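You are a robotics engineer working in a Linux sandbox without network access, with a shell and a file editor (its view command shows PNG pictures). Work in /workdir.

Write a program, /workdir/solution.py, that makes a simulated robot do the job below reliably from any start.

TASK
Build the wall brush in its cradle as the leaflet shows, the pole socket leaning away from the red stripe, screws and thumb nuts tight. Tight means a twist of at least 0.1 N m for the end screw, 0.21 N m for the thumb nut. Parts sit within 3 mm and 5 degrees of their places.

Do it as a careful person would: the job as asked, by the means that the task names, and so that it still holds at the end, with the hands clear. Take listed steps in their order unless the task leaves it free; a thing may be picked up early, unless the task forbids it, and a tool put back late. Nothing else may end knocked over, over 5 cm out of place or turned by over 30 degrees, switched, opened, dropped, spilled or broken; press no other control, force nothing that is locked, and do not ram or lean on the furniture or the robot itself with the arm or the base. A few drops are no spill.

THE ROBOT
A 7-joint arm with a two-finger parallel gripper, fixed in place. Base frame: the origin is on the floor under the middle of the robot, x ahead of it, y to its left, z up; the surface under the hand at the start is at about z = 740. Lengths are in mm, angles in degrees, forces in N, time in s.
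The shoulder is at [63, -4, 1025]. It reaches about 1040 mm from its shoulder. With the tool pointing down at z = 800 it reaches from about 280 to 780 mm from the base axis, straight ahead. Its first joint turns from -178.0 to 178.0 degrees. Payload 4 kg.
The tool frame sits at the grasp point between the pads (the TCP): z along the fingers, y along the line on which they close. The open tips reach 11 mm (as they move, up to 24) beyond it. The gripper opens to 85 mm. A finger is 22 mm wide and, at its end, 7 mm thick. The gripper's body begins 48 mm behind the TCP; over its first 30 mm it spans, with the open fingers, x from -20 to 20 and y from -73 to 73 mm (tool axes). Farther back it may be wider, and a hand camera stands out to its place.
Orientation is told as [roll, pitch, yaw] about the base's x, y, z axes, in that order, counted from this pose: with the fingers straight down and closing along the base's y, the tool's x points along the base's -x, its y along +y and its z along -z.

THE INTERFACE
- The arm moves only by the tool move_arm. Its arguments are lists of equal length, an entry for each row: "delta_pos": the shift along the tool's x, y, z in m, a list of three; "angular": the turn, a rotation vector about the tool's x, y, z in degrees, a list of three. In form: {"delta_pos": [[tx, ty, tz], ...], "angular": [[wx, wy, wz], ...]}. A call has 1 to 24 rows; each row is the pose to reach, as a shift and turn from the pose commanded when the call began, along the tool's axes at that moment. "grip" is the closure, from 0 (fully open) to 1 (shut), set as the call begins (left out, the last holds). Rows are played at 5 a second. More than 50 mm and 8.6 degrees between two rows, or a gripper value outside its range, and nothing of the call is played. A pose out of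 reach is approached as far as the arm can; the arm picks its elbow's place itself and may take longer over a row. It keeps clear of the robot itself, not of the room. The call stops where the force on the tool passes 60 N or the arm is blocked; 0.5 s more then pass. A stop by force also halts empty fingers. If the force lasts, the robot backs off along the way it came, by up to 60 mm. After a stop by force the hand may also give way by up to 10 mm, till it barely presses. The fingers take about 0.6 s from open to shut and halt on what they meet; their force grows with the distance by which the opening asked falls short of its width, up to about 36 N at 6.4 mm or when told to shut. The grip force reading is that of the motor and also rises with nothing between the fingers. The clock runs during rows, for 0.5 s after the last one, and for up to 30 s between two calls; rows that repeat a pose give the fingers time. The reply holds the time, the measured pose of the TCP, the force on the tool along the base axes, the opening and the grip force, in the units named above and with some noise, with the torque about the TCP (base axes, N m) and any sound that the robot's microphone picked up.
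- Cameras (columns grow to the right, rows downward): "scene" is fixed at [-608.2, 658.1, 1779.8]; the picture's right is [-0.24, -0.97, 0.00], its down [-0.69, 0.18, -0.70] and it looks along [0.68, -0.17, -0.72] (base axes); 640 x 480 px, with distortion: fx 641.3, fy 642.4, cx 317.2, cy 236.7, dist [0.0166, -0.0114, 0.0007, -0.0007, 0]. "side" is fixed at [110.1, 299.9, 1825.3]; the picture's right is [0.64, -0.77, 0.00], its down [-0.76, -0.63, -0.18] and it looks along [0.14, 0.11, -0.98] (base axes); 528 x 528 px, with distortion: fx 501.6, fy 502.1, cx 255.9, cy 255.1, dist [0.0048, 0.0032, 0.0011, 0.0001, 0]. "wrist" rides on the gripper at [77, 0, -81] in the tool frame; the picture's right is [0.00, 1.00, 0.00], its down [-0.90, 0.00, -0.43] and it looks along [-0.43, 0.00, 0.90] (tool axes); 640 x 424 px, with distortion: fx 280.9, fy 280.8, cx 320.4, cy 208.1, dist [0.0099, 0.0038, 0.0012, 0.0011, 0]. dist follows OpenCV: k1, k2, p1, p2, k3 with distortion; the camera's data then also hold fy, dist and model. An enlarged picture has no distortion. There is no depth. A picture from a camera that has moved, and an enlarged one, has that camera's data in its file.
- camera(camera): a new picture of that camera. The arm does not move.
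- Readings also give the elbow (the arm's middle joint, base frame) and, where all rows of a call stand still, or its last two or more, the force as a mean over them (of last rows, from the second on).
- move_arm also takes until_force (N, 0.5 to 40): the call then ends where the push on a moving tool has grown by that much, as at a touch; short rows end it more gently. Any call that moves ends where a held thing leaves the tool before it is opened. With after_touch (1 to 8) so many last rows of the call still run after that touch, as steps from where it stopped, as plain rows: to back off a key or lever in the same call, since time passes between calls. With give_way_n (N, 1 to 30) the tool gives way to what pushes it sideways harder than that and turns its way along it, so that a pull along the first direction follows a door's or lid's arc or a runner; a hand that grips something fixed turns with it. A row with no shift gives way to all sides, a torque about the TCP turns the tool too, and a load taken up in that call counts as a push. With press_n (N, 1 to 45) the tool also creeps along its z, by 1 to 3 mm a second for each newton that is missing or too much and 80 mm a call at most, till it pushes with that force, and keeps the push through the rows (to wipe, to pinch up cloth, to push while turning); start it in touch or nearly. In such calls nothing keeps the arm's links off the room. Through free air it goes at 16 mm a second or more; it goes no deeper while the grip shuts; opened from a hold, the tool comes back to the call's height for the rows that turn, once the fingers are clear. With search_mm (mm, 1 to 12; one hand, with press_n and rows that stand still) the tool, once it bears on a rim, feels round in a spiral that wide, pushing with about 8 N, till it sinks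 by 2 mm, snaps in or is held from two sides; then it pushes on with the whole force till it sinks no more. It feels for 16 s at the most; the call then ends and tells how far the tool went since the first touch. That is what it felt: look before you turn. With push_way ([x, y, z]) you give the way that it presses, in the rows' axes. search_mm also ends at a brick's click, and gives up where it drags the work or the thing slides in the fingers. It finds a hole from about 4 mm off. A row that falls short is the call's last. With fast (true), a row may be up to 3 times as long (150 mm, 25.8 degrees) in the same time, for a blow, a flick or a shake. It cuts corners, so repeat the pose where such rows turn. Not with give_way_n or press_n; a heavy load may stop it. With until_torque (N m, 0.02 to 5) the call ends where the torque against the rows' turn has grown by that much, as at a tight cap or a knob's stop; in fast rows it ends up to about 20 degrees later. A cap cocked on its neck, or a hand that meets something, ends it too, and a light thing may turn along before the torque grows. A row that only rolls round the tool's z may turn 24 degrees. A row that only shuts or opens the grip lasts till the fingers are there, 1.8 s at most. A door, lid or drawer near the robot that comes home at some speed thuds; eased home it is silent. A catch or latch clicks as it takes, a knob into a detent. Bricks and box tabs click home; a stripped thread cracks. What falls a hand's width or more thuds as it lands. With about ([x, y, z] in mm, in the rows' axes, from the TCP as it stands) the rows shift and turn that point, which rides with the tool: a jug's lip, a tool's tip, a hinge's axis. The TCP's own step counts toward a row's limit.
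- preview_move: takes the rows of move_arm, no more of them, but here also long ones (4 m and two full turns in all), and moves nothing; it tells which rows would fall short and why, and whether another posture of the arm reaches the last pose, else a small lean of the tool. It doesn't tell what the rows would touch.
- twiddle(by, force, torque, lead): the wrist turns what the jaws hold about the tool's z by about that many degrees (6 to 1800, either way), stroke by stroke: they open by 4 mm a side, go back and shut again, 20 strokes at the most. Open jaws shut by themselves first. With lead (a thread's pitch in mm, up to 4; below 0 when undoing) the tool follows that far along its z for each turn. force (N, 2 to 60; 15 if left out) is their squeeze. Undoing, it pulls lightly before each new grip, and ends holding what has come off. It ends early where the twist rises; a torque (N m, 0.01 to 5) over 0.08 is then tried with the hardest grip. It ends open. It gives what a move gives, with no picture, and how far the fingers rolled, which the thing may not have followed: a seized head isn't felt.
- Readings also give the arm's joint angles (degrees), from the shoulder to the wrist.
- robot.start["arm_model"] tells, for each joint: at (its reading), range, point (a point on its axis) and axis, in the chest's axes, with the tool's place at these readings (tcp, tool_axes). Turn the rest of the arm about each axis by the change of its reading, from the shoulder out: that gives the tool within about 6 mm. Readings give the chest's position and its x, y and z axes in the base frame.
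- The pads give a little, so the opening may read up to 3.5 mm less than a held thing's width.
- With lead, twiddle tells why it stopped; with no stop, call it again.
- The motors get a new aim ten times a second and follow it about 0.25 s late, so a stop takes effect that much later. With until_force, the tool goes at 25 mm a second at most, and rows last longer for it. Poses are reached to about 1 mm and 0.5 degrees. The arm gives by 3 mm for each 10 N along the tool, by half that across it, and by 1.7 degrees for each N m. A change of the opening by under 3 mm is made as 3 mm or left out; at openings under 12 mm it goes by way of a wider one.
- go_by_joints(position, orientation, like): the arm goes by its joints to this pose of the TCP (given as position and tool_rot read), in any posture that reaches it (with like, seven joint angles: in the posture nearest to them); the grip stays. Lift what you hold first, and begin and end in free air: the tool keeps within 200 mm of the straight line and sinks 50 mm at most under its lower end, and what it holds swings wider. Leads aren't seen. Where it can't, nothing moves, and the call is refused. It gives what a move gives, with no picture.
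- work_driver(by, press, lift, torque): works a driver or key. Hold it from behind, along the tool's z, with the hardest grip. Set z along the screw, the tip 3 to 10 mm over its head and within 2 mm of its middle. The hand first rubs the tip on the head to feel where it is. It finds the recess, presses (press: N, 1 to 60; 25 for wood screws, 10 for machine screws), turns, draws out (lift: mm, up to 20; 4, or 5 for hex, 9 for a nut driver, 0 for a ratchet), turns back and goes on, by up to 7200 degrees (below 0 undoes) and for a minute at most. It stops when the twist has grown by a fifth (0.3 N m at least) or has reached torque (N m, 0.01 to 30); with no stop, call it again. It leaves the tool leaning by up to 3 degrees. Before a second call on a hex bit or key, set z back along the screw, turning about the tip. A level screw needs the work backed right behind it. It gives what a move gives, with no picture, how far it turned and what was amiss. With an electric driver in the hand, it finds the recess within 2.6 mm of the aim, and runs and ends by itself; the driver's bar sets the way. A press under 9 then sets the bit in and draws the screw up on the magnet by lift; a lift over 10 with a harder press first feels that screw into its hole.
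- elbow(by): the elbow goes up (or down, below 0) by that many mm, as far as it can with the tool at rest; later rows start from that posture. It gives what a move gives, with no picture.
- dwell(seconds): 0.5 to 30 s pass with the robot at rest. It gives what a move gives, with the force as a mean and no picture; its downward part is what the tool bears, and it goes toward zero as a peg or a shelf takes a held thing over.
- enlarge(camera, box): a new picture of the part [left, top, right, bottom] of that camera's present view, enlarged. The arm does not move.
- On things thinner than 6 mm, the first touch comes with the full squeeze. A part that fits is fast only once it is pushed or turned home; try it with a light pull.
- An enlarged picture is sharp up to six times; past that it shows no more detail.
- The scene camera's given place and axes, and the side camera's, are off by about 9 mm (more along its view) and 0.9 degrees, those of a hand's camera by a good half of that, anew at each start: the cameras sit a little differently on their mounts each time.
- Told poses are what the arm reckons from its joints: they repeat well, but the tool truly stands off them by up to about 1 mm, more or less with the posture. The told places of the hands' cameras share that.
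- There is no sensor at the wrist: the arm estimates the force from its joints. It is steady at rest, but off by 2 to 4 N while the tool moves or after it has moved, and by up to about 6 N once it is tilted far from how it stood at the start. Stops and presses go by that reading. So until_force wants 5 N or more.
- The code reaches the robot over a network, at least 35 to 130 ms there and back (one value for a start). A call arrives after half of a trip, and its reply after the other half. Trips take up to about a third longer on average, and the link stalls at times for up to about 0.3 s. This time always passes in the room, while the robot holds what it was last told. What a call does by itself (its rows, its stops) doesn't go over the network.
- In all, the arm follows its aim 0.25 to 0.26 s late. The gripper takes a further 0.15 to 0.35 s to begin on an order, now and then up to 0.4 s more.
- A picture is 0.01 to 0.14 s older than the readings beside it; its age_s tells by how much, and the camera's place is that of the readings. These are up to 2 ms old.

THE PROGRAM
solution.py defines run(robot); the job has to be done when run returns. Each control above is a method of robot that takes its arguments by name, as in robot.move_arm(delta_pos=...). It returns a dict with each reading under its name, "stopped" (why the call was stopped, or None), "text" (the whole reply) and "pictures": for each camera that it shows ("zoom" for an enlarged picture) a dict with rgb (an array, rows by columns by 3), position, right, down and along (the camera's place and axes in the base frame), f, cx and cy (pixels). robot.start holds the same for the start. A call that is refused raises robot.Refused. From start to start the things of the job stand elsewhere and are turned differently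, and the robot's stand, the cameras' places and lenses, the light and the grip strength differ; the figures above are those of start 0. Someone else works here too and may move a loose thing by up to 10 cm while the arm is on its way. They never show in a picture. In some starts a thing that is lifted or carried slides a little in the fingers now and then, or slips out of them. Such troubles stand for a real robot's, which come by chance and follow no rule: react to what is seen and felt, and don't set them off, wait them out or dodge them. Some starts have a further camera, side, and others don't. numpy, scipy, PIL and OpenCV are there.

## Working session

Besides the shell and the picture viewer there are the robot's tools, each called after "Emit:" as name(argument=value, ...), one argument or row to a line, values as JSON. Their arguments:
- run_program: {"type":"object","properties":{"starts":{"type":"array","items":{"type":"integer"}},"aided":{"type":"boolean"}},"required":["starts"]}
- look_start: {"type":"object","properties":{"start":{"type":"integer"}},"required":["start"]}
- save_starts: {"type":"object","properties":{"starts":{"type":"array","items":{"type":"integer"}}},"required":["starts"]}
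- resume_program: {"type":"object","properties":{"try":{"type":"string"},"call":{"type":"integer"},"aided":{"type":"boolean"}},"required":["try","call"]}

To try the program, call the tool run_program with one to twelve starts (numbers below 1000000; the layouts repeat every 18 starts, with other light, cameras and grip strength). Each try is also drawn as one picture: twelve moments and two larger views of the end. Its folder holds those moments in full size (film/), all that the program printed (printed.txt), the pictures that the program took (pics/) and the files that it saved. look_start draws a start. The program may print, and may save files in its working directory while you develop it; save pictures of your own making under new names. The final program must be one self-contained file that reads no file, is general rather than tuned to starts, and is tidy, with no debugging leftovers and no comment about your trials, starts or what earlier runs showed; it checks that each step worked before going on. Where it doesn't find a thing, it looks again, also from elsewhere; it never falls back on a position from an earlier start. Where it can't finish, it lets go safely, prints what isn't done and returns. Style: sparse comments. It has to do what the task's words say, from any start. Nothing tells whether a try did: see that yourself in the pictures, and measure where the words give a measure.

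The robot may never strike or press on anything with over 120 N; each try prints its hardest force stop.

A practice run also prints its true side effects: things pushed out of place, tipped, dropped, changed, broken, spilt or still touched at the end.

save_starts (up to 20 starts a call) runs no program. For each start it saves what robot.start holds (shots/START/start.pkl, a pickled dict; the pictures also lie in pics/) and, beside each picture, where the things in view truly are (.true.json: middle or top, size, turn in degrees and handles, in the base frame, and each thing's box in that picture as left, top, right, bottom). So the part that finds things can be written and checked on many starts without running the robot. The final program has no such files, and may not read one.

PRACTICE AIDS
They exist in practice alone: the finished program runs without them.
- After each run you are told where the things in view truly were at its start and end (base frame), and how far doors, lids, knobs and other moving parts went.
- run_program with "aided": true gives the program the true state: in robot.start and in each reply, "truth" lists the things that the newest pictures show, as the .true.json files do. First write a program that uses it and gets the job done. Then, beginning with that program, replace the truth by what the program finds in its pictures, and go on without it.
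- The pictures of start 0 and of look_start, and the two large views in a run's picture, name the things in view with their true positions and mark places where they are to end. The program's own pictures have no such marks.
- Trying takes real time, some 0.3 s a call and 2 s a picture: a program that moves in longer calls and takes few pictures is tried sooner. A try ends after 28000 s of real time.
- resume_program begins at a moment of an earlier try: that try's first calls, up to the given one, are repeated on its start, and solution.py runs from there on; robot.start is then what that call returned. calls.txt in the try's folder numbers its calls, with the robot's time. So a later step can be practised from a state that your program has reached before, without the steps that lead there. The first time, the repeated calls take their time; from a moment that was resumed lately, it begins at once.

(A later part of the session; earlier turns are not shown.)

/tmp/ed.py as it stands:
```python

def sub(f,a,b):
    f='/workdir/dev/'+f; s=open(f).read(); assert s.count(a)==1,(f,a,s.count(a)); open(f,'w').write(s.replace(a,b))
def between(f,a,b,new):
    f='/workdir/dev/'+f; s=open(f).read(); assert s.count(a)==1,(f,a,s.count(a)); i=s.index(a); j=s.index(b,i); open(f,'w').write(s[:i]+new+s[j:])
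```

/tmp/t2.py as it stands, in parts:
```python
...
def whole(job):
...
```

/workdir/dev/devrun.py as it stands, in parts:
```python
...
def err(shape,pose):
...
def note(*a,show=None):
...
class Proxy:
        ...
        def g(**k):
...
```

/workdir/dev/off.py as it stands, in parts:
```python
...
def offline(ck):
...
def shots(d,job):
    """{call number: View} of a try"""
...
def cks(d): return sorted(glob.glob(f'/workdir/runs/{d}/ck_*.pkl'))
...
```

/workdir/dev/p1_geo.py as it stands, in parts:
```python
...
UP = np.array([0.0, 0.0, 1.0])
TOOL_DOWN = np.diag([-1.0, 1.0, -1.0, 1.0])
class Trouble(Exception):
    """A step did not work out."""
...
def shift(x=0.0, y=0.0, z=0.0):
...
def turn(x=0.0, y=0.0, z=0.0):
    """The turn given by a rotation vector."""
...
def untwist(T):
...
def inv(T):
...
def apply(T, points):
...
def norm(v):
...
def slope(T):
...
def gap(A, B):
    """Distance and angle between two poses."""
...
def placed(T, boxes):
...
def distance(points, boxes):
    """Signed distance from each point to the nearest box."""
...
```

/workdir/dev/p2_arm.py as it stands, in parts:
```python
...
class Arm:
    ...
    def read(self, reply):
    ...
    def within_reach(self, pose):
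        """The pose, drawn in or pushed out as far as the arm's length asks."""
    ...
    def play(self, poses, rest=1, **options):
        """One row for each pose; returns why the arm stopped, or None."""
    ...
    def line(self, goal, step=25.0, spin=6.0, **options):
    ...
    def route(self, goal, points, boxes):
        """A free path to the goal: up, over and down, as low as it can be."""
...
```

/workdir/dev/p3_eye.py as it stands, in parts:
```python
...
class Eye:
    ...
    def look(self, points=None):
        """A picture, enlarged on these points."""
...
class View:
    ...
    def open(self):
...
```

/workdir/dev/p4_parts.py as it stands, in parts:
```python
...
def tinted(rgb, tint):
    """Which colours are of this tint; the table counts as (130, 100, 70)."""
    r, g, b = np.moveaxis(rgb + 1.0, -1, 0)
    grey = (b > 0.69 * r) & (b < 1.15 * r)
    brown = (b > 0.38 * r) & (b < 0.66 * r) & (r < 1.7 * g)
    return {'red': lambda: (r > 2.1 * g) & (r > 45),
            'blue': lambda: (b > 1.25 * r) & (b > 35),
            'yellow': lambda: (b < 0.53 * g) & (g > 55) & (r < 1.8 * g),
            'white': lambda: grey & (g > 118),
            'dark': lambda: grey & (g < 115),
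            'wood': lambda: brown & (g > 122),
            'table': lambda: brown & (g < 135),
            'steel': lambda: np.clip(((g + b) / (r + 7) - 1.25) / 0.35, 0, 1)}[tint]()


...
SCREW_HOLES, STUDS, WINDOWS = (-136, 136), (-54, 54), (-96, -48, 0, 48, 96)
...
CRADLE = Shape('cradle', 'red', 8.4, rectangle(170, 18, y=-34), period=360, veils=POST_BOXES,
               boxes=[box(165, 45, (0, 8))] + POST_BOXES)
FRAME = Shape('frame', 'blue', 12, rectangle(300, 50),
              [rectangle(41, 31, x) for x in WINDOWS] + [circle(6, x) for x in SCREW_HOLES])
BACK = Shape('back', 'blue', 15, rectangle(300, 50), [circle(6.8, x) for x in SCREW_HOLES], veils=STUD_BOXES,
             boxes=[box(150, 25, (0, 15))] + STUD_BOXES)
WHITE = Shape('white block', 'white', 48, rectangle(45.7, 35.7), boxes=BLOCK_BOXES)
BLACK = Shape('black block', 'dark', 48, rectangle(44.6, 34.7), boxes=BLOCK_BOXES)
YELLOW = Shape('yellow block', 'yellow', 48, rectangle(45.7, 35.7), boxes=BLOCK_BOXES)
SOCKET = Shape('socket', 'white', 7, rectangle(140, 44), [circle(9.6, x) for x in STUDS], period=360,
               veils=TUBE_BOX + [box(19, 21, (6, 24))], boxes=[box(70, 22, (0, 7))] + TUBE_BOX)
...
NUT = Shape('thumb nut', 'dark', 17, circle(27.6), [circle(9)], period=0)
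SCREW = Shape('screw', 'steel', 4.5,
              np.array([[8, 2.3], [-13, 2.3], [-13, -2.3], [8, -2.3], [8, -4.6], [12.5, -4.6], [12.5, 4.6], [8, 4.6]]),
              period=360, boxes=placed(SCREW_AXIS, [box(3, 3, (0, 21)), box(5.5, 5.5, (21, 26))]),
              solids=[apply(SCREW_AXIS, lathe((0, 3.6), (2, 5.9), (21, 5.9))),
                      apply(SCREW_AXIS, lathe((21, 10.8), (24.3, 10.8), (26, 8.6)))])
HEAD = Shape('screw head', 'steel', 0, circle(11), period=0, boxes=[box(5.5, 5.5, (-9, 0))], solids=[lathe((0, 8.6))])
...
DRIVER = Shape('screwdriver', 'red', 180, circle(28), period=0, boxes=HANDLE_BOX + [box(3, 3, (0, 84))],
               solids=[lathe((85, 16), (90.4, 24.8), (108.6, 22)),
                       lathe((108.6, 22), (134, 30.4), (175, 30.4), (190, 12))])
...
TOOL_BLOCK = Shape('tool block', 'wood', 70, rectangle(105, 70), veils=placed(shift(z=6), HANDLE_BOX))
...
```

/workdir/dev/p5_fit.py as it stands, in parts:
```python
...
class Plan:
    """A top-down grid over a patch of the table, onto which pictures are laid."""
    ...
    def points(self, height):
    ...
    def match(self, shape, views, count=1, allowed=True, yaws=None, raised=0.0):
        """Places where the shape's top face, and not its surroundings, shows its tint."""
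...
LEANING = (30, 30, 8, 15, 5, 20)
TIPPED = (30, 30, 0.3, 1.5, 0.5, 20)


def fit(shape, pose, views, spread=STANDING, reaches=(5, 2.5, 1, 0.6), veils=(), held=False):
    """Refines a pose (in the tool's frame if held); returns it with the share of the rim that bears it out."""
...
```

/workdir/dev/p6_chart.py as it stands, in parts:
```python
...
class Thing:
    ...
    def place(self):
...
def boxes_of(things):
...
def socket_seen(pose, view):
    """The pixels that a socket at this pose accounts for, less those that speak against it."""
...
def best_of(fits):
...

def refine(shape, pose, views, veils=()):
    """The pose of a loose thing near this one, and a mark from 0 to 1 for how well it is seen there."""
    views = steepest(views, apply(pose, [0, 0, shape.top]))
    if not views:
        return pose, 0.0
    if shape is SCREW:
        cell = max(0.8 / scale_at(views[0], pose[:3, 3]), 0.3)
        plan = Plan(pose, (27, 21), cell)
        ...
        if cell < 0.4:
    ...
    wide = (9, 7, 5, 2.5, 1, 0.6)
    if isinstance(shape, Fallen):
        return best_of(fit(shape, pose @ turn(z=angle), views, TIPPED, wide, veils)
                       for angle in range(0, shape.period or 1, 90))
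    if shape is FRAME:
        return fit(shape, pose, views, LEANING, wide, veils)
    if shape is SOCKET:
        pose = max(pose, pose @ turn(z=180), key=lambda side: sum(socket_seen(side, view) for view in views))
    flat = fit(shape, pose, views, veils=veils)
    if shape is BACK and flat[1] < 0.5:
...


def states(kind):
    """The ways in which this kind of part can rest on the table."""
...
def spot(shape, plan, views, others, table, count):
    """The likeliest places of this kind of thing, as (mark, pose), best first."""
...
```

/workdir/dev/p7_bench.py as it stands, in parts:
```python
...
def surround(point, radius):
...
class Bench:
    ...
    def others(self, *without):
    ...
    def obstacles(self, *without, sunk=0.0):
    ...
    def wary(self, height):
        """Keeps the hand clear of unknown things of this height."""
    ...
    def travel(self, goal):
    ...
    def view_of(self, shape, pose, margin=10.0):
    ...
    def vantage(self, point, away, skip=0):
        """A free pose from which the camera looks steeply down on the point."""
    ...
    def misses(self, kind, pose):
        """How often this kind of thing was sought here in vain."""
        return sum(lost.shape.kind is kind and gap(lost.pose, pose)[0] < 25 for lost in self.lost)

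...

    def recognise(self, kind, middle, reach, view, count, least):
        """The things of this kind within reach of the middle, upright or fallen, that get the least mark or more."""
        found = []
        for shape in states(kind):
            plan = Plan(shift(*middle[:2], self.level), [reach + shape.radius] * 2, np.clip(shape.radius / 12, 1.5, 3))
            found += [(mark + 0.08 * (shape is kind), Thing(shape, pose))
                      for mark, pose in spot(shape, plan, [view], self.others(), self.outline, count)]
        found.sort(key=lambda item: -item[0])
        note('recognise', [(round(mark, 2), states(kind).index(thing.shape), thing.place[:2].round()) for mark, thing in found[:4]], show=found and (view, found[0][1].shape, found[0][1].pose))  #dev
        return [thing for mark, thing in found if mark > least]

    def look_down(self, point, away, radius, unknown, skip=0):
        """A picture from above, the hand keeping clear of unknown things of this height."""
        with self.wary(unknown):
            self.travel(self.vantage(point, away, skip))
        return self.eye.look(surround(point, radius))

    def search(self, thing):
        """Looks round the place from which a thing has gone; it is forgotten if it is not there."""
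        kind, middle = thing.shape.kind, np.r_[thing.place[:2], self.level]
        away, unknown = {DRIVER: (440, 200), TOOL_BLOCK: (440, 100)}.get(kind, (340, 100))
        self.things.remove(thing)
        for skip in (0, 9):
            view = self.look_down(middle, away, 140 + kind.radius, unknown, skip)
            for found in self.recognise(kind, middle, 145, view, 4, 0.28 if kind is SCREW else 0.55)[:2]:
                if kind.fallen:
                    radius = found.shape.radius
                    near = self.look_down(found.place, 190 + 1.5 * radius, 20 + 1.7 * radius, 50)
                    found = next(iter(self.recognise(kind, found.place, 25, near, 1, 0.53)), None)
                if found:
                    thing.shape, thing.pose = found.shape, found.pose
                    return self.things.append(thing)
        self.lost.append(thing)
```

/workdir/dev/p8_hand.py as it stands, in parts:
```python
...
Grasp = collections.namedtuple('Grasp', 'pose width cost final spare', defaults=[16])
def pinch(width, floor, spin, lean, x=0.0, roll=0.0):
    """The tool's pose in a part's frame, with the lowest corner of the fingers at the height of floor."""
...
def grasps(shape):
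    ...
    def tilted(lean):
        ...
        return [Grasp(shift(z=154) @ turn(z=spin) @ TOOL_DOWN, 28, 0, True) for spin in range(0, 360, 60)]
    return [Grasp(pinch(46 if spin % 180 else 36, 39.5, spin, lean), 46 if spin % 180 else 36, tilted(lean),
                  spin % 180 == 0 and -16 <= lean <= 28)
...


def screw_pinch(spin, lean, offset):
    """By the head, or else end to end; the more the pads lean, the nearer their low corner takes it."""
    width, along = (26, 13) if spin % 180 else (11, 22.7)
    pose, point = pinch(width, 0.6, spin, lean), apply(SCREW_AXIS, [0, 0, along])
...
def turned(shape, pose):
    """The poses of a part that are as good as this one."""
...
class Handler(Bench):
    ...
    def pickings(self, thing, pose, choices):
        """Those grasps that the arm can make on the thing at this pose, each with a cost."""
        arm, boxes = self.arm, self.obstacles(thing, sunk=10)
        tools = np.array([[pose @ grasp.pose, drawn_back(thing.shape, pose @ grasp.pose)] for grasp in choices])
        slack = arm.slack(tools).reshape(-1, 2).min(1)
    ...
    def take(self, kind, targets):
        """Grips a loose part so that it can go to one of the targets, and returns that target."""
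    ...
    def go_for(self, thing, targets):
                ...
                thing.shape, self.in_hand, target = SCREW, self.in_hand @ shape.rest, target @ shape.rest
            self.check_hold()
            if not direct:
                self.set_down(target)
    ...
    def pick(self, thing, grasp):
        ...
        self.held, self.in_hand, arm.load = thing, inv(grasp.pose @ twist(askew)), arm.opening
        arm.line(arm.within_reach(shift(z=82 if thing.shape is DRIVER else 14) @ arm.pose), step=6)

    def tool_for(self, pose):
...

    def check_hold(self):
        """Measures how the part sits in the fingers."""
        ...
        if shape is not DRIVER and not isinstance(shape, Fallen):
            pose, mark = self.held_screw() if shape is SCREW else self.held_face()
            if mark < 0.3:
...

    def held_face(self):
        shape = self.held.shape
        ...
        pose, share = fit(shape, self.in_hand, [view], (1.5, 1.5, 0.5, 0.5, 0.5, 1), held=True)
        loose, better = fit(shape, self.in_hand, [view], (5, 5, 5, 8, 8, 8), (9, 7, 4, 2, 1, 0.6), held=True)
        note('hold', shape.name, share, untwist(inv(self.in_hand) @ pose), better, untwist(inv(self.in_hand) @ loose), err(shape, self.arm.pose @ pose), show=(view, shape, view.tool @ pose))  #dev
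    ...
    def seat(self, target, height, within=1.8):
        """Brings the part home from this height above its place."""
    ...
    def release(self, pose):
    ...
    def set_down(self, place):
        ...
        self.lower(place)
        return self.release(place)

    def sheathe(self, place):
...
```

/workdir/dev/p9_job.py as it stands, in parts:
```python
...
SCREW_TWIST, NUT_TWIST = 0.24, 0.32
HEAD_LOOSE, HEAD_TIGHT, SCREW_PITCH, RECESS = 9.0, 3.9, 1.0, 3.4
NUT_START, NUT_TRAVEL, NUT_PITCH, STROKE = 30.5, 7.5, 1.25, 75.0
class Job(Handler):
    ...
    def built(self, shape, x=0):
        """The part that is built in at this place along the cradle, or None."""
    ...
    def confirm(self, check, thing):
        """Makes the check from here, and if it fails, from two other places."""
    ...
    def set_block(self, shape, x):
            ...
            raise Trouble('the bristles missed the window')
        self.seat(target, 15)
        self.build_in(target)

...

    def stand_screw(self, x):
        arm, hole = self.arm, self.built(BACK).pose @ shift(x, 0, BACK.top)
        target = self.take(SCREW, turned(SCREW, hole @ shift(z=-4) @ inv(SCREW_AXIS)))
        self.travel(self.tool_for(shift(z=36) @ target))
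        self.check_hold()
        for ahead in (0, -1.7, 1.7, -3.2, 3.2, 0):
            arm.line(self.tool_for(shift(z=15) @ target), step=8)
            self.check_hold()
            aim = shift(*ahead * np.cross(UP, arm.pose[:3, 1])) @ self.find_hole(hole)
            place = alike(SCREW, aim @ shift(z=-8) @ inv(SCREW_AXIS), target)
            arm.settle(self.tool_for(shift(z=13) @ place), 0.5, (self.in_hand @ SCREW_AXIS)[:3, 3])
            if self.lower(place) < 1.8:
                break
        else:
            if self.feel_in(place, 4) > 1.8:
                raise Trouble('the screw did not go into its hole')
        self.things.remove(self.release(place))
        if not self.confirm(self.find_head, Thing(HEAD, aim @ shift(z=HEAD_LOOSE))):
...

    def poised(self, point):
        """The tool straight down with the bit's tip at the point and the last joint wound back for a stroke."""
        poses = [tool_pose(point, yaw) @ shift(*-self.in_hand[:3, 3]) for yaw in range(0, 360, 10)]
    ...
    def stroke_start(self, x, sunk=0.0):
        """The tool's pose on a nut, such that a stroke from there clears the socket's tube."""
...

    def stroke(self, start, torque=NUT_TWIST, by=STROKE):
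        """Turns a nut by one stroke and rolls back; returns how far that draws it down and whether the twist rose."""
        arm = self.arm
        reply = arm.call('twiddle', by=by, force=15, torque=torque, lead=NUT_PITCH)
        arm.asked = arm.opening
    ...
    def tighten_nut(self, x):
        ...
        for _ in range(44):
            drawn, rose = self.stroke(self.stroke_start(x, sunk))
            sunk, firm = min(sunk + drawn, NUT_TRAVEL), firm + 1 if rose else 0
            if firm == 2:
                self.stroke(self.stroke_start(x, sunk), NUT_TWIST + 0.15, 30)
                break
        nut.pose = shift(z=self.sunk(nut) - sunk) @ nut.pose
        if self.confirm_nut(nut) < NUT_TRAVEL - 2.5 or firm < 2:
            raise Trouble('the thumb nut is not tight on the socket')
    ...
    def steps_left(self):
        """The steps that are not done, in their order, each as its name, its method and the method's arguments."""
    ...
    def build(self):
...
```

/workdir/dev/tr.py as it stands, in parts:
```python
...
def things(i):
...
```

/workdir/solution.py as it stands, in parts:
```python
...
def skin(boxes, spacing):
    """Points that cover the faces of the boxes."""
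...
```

```bash
cd /workdir; cat > /tmp/e1.py <<'E'
exec(open('/tmp/ed.py').read())
sub('p4_parts.py',"np.clip(((g + b) / (r + 7) - 1.25) / 0.35, 0, 1)}","np.clip(((g + b) / (r + 7) - 1.25) / 0.35, 0, 1) * (b < 1.4 * r + 12)}")
sub('p5_fit.py',"TIPPED = (30, 30, 0.3, 1.5, 0.5, 20)\n","TIPPED = (30, 30, 0.3, 1.5, 0.5, 20)\nPERCHED = (30, 30, 10, 6, 6, 20)\n")
between('p6_chart.py',"def refine(shape, pose, views, veils=()):",'    """The pose of a loose',"def refine(shape, pose, views, veils=(), spread=None):\n")
between('p6_chart.py',"    if isinstance(shape, Fallen):\n        return best_of(fit","    flat = fit(","""    if isinstance(shape, Fallen):
        return best_of(fit(shape, pose @ turn(z=angle), views, spread or TIPPED, wide, veils)
                       for angle in range(0, shape.period or 1, 90))
    if shape is SOCKET:
        pose = max(pose, pose @ turn(z=180), key=lambda side: sum(socket_seen(side, view) for view in views))
    if shape is FRAME or spread:
        return fit(shape, pose, views, spread or LEANING, wide, veils)
""")
open('/workdir/dev/p6_chart.py','a').write('''

def plan_around(shape, middle, reach):
    return Plan(shift(*middle), [reach + shape.radius] * 2, np.clip(shape.radius / 12, 1.5, 3))


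def spot_perched(shape, middles, views, others):
    """The likeliest places, as (mark, pose), of a part that rests on other things at the height of one of the middles."""
    boxes, twins = boxes_of(others), boxes_of(thing for thing in others if thing.shape.kind is shape.kind)
    matches, found = [], []
    for middle in middles:
        plan = plan_around(shape, middle, 90)
        allowed = (distance(plan.points(0), boxes) < shape.radius) & (distance(plan.points(shape.top), twins) > 14)
        matches += plan.match(shape, views, 2, allowed)
    for score, pose in sorted(matches, key=lambda match: -match[0])[:5]:
        if score > 0.1:
            pose, share = refine(shape, pose, views, boxes, PERCHED)
            if distance(apply(pose, [[0, 0, 0.9 * shape.top]]), twins)[0] > 0:
                found.append(((score + share) / 2, pose))
    return found
''')
sub('p7_bench.py',"lost.shape.kind is kind and gap(lost.pose, pose)[0] < 25 for","lost.shape.kind is kind and norm((lost.pose - pose)[:2, 3]) < 25 for")
s=open('/workdir/dev/p7_bench.py').read()
s=s[:s.index("    def recognise(")]+'''    def recognise(self, kind, middle, reach, view, count, least):
        """The things of this kind within reach of the middle, upright or fallen, that get the least mark or more."""
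        found = []
        for shape in states(kind):
            plan = plan_around(shape, [*middle[:2], self.level], reach)
            found += [(mark + 0.08 * (shape is kind), Thing(shape, pose))
                      for mark, pose in spot(shape, plan, [view], self.others(), self.outline, count)]
        found.sort(key=lambda item: -item[0])
        note('recognise', [(round(mark, 2), states(kind).index(thing.shape), thing.place[:2].round()) for mark, thing in found[:4]], show=found and (view, found[0][1].shape, found[0][1].pose))  #dev
        return [thing for mark, thing in found if mark > least]

    def look_down(self, point, away, radius, unknown, skip=0, aside=0.0):
        """A picture from above, the hand keeping clear of unknown things of this height."""
        with self.wary(unknown):
            self.travel(self.vantage(point + aside * self.cradle.pose[:3, 0], away, skip))
        return self.eye.look(surround(point, radius))

    def seek_on_table(self, kind, middle, skip):
        away, unknown = {DRIVER: (440, 200), TOOL_BLOCK: (440, 100)}.get(kind, (340, 100))
        view = self.look_down(middle, away, 140 + kind.radius, unknown, skip)
        for found in self.recognise(kind, middle, 145, view, 4, 0.28 if kind is SCREW else 0.55)[:2]:
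            if not kind.fallen:
                return found
            near = self.look_down(found.place, 190 + 1.5 * found.shape.radius, 20 + 1.7 * found.shape.radius, 50)
            for confirmed in self.recognise(kind, found.place, 25, near, 1, 0.53):
                return confirmed
        return None

    def seek_on_things(self, kind, middle):
        """Looks from two sides for a part that has landed on something."""
        tops = {round(thing.place[2] + thing.shape.top, 1) for thing in self.others()
                if distance(middle[None] + UP * 45, thing.boxes)[0] < 90}
        if not tops or kind in (DRIVER, TOOL_BLOCK):
            return None
        away, found = 230 + kind.radius, []
        views = [self.look_down(middle + UP * 50, away, 80 + kind.radius, 100, aside=aside) for aside in (-65, 65)]
        middles = [[*middle[:2], z] for z in (tops if kind is SCREW else self.level + np.arange(2, 88, 12))]
        for shape in [SCREW] if kind is SCREW else states(kind):
            found += [(mark + 0.08 * (shape is kind), Thing(shape, pose))
                      for mark, pose in spot_perched(shape, middles, views, self.others())]
        found.sort(key=lambda item: -item[0])
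        note('perched', [(round(mark, 2), states(kind).index(thing.shape), thing.place.round(), round(slope(thing.pose))) for mark, thing in found[:4]], found and err(found[0][1].shape, found[0][1].pose), show=found and (views[1], found[0][1].shape, found[0][1].pose))  #dev
        return next((thing for mark, thing in found if mark > (0.45 if kind is SCREW else 0.62)), None)

    def search(self, thing):
        """Looks round the place from which a thing has gone; it is forgotten if it is not there."""
        kind, middle = thing.shape.kind, np.r_[thing.place[:2], self.level]
        self.things.remove(thing)
        found = (kind is not FRAME and self.seek_on_table(kind, middle, 0) or self.seek_on_things(kind, middle)
                 or self.seek_on_table(kind, middle, 9))
        if found:
            thing.shape, thing.pose = found.shape, found.pose
        (self.things if found else self.lost).append(thing)
'''
open('/workdir/dev/p7_bench.py','w').write(s)
between('p8_hand.py',"    return [Grasp(pinch(46 if spin % 180","\n\ndef screw_pinch","""    return [Grasp(pinch(width, floor, spin, lean), width, tilted(lean) + 4 * (floor - 33), width < 40 and -16 <= lean <= 28)
            for spin, width in ((0, 36), (90, 46), (180, 36), (270, 46))
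            for lean in range(-28, 41, 4) for floor in (33, 39.5)]
""")
sub('p8_hand.py',"""        arm, boxes = self.arm, self.obstacles(thing, sunk=10)
""","""        arm, boxes = self.arm, placed(shift(z=-3 * (thing.shape is SCREW)), self.obstacles(thing, sunk=10))
""")
sub('p8_hand.py',"""            self.check_hold()
            if not direct:""","""            self.check_hold(fresh=True)
            if not direct:""")
sub('p8_hand.py',"""        arm.line(arm.within_reach(shift(z=82 if thing.shape is DRIVER else 14) @ arm.pose), step=6)
""","""        rise = 82 if thing.shape is DRIVER else 44 if thing.place[2] > self.level + 5 else 14
        arm.line(arm.within_reach(shift(z=rise) @ arm.pose), step=6)
""")
sub('p8_hand.py',"def check_hold(self):","def check_hold(self, fresh=False):")
sub('p8_hand.py',"else self.held_face()","else self.held_face(fresh)")
between('p8_hand.py',"    def held_face(self):","        loose, better =",'''    def held_face(self, fresh):
        """A fresh hold may be off to the side; later the part may have slid down or been pushed askew."""
        shape = self.held.shape
        view = self.view_of(shape, self.arm.pose @ self.in_hand, 8)
        spread = (1.5, 1.5, 0.5, 0.5, 0.5, 1) if fresh else (0.15, 0.15, 3, 0.3, 0.3, 1)
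        pose, share = best_of(fit(shape, self.in_hand @ shift(z=-slid), [view], spread, held=True)
                              for slid in ([0] if fresh else [0, 4, 8]))
''')
sub('p9_job.py',"""        self.seat(target, 15)
""","""        self.seat(target, 17, 8)  # the fingers reach below the cap, so it slides the last bit by itself
""")
between('p9_job.py',"    def stand_screw(self, x):","        target = self.take(SCREW","""    def stand_screw(self, x):
        hole = self.built(BACK).pose @ shift(x, 0, BACK.top)
        head = Thing(HEAD, hole @ shift(z=HEAD_LOOSE), built=True)
        fell_in = self.misses(SCREW, hole) and self.confirm(self.find_head, head)
        if not fell_in:
            screw = self.insert_screw(hole)
            if not self.confirm(self.find_head, head):
                self.sought = screw
                raise Trouble('the screw does not stand in its hole')
            self.things.remove(screw)
        self.things.append(head)

    def insert_screw(self, hole):
        arm = self.arm
""")
between('p9_job.py',"        self.things.remove(self.release(place))","\n    def poised","        return self.release(place)\n")
sub('p9_job.py',"def stroke(self, start, torque=NUT_TWIST, by=STROKE):","def stroke(self, start, squeeze=15, torque=NUT_TWIST, by=STROKE):")
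sub('p9_job.py',"force=15, torque","force=squeeze, torque")
sub('p9_job.py',"drawn, rose = self.stroke(self.stroke_start(x, sunk))","drawn, rose = self.stroke(self.stroke_start(x, sunk), 15 if sunk < NUT_TRAVEL - 0.5 else 45)")
sub('p9_job.py',"sunk), NUT_TWIST + 0.15, 30)","sunk), 45, NUT_TWIST + 0.15, 30)")
sub('p9_job.py',"< NUT_TRAVEL - 2.5 or","< NUT_TRAVEL / 2 or")
E
python3 /tmp/e1.py && grep -h ' head ' runs/032_*/notes.txt | python3 -c "
import sys,re,numpy as np
A=np.array([[float(l.split()[2])]+[float(x) for x in re.search(r'\[(.*?)\]',l)[1].split()[:2]] for l in sys.stdin]); d=np.hypot(A[:,1],A[:,2])
print(len(A),np.percentile(A[:,0],[0,1,5,50]),np.percentile(d,[50,90,99,100]))"; grep -h -A1 -E ' lower screw ' runs/032_*/notes.txt | grep head | cut -c1-70;  grep -h ' hole ' runs/032_*/notes.txt | cut -c1-70
```

```text
153 [0.59 0.6  0.66 0.78] [0.4        1.34461808 2.77947346 3.28024389]
236 head 0.67 [-0.   0.6  0.   0.   0.   0. ]
283 head 0.87 [0.2 0.4 0.  0.  0.  0. ]
350 head 0.75 [0.6 1.2 0.  0.  0.  0. ]
373 head 0.85 [ 0.5 -1.8  0.   0.   0.   0. ]
247 head 0.71 [-0.1 -0.4  0.   0.   0.   0. ]
278 head 0.70 [-1.4 -0.8  0.   0.   0.   0. ]
263 head 0.67 [0.2 0.1 0.  0.  0.  0. ]
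288 head 0.86 [-0.6 -1.6  0.   0.   0.   0. ]
233 head 0.69 [0.3 0.8 0.  0.  0.  0. ]
258 head 0.88 [ 1.3 -0.3  0.   0.   0.   0. ]
240 head 0.85 [-0.3 -0.5  0.   0.   0.   0. ]
264 head 0.74 [-1.4 -0.2  0.   0.   0.   0. ]
237 head 0.70 [ 0.7 -0.4  0.   0.   0.   0. ]
265 head 0.87 [-0.6 -2.8  0.   0.   0.   0. ]
299 head 0.70 [ 0.9 -0.4  0.   0.   0.   0. ]
326 head 0.89 [-0.8 -1.   0.   0.   0.   0. ]
245 head 0.73 [-0.1 -0.1  0.   0.   0.   0. ]
285 head 0.86 [ 0.  -0.1  0.   0.   0.   0. ]
230 hole 0.83 [-0.6 -1.3] ahead -1.19
276 hole 0.85 [-1.  -0.8] ahead -1.05
344 hole 0.83 [-0.6 -0.6] ahead -0.81
368 hole 0.85 [-0.8 -0.6] ahead -0.76
241 hole 0.82 [-0.8 -0.5] ahead -0.94
271 hole 0.79 [1.6 0.3] ahead -1.26
252 hole 0.86 [-0.3 -0.4] ahead -0.42
283 hole 0.91 [0.6 0.2] ahead 0.58
228 hole 0.82 [-0. -1.] ahead -0.66
251 hole 0.84 [-0.1  0.6] ahead 0.06
235 hole 0.87 [-1.   0.1] ahead -1.01
259 hole 0.83 [0.2 0.2] ahead -0.02
231 hole 0.86 [0.  0.1] ahead 0.13
257 hole 0.89 [1.1 0.1] ahead 1.08
294 hole 0.81 [-0.6 -0.6] ahead -0.87
321 hole 0.88 [1.2 0.7] ahead 1.06
238 hole 0.83 [-0.  -0.2] ahead -0.14
279 hole 0.86 [-0.4  0.4] ahead -0.43
```

```bash
cd /workdir; cat > /tmp/e2.py <<'E'
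exec(open('/tmp/ed.py').read())
between('p9_job.py',"        head = Thing(HEAD, hole @ shift(z=HEAD_LOOSE), built=True)\n        fell_in","\n    def insert_screw","""        head = hole @ shift(z=HEAD_LOOSE)
        fell_in = self.misses(SCREW, hole) and self.confirm(self.find_head, Thing(HEAD, head))
        if not fell_in:
            screw = self.insert_screw(hole)
            if not self.confirm(self.find_head, Thing(HEAD, head)):
                self.sought = screw
                raise Trouble('the screw does not stand in its hole')
            self.things.remove(screw)
        self.things.append(Thing(HEAD, head, built=True))
""")
between('p7_bench.py',"        tops = {round(","        if not tops or","""        tops = {thing.place[2] + thing.shape.top for thing in self.others()
                if (thing.shape in (CRADLE, BACK) or not thing.built) and distance(middle + UP * 45, thing.boxes) < 90}
""")
E
python3 /tmp/e2.py
cat > dev/sab.py <<'E'

MAXT, MAXC = 12, 760
def experiment(job):
    rnd=np.random.default_rng(int(job.eye.whole['rgb'].sum())); arm=job.arm
    mode=int(rnd.integers(4)); left={0:[FRAME,BACK,SCREW],1:[WHITE,BLACK,YELLOW,BLACK,WHITE],2:[SCREW,SCREW,SOCKET,NUT,NUT],3:[BLACK,WHITE,BACK,NUT]}[mode]
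    note('mode',mode); job.tight|=set(SCREW_HOLES)|set(STUDS)
    plain=arm.travel; last=[None]
    def travel(goal,points,boxes):
        th=job.held
        if th and th.shape in left and last[0]!=job.steps_left()[0][0]:
            path=arm.route(goal,points,boxes); c=np.array([(inv(job.cradle.pose)@p@job.in_hand)[:3,3] for p in path])
            over=np.flatnonzero((abs(c[:,0])<165)&(abs(c[:,1])<42)&(c[:,2]>45))
            if len(over) and c[-1,2]>45 and abs(c[-1,1])<20:
                i=int(rnd.choice(over[:max(len(over)*3//4,1)])); left.remove(th.shape); last[0]=job.steps_left()[0][0]
                if i>2: plain(path[i-2],points,boxes)
                arm.load=None; arm.asked=arm.opening+14
                arm.play(path[max(i-1,0):i+1],rest=2,grip=float(1-arm.asked/85)); note('DROP',th.shape.name,c[i],len(over))
                raise Trouble('it slipped from the fingers')
        plain(goal,points,boxes)
    arm.travel=travel
    anew=job.chart_anew; n=[0]
    def chart_anew(reason):
        n[0]+=1
        if n[0]>2: raise Halt
        anew(reason)
    job.chart_anew=chart_anew
    job.build()
E
cat > /tmp/t9.py <<'E'
exec(open('/workdir/dev/off.py').read())
def err(*a): return ''
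# block in its window, seen in the two search pictures of each failed try
for d,kind,ns in (('032_start68',YELLOW,(127,130)),('032_start56',WHITE,(81,86)),('032_start62',BLACK,(176,178))):
    ck=[c for c in cks(d) if int(c.split('_')[-2])==ns[1]][0]; job=offline(ck); S=shots(d,job)
    it=iter(ns); job.look_down=lambda *a,**k: S[next(it)]
    mid={YELLOW:(437,363),WHITE:(396,466),BLACK:(397,397)}[kind]
    t=time.time(); f=job.seek_on_things(kind,np.array([*mid,job.level])); print(d,f and f.place,time.time()-t)
    job.things.append(f); 
    if f:
        x={YELLOW:0,WHITE:-96,BLACK:48}[kind]; g,tg,direct=job.plan(f,turned(kind,job.built(FRAME).pose@shift(x,0,-26))); print(direct,untwist(g.pose@TOOL_DOWN))
E
python3 /tmp/t9.py
```

```text
perched [(0.99, 0, array([436., 364., 757.]), 1), (0.95, 0, array([436., 364., 757.]), 1), (0.92, 0, array([436., 364., 757.]), 2), (0.87, 0, array([436., 365., 757.]), 2)] 
032_start68 [436.2 364.1 756.6] 15.293816804885864
plan yellow block (31, 16, array([ 0. ,  0. , 62.4,  0. ,  0. ,  0. ]))
True [ 0.   0.  62.4  0.   0.   0. ]
perched [(1.02, 0, array([403., 469., 755.]), 2), (0.97, 0, array([403., 469., 755.]), 2), (0.94, 0, array([403., 469., 755.]), 2), (0.87, 3, array([402., 468., 793.]), 4)] 
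032_start56 [402.8 469.1 755.2] 12.775055170059204
plan white block (38, 16, array([ 0. ,  0. , 62.4,  0. ,  0. ,  0. ]))
True [ 0.   0.  62.4  0.   0.   0. ]
perched [(0.82, 0, array([326., 477., 763.]), 13), (0.81, 0, array([395., 406., 764.]), 5), (0.77, 0, array([399., 399., 756.]), 2), (0.67, 3, array([333., 467., 794.]), 10)] 
032_start62 [325.9 476.8 762.7] 16.564435482025146
plan black block (18, 16, array([ 4.8,  0. , 57.7,  0. , 12. ,  0. ]))
True [ 4.8  0.  57.7  0.  12.   0. ]
```

```bash
cd /workdir; cat > /tmp/e3.py <<'E'
exec(open('/tmp/ed.py').read())
sub('p6_chart.py',"if distance(apply(pose, [[0, 0, 0.9 * shape.top]]), twins)[0] > 0:","if distance(skin(placed(pose, shape.boxes), 8), twins).min() > -3:")
sub('p6_chart.py',"                found.append(((score + share) / 2, pose))\n    return found\n","                found.append(((score + 2 * share) / 3, pose))\n    return found\n")
E
python3 /tmp/e3.py; python3 /tmp/t9.py | tail -4; python3 dev/build.py dev dev/sab.py && tail -4 solution.py
```

```text
perched [(0.8, 0, array([395., 406., 764.]), 5), (0.78, 0, array([399., 399., 756.]), 2), (0.65, 1, array([415., 407., 747.]), 3), (0.65, 1, array([416., 405., 753.]), 4)] 
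032_start62 [395.  405.6 764.3] 15.623308181762695
plan black block (6, 16, array([ 1.6,  0. , 56.6,  0. ,  4. ,  0. ]))
True [ 1.6  0.  56.6  0.   4.   0. ]
        if n[0]>2: raise Halt
        anew(reason)
    job.chart_anew=chart_anew
    job.build()
```

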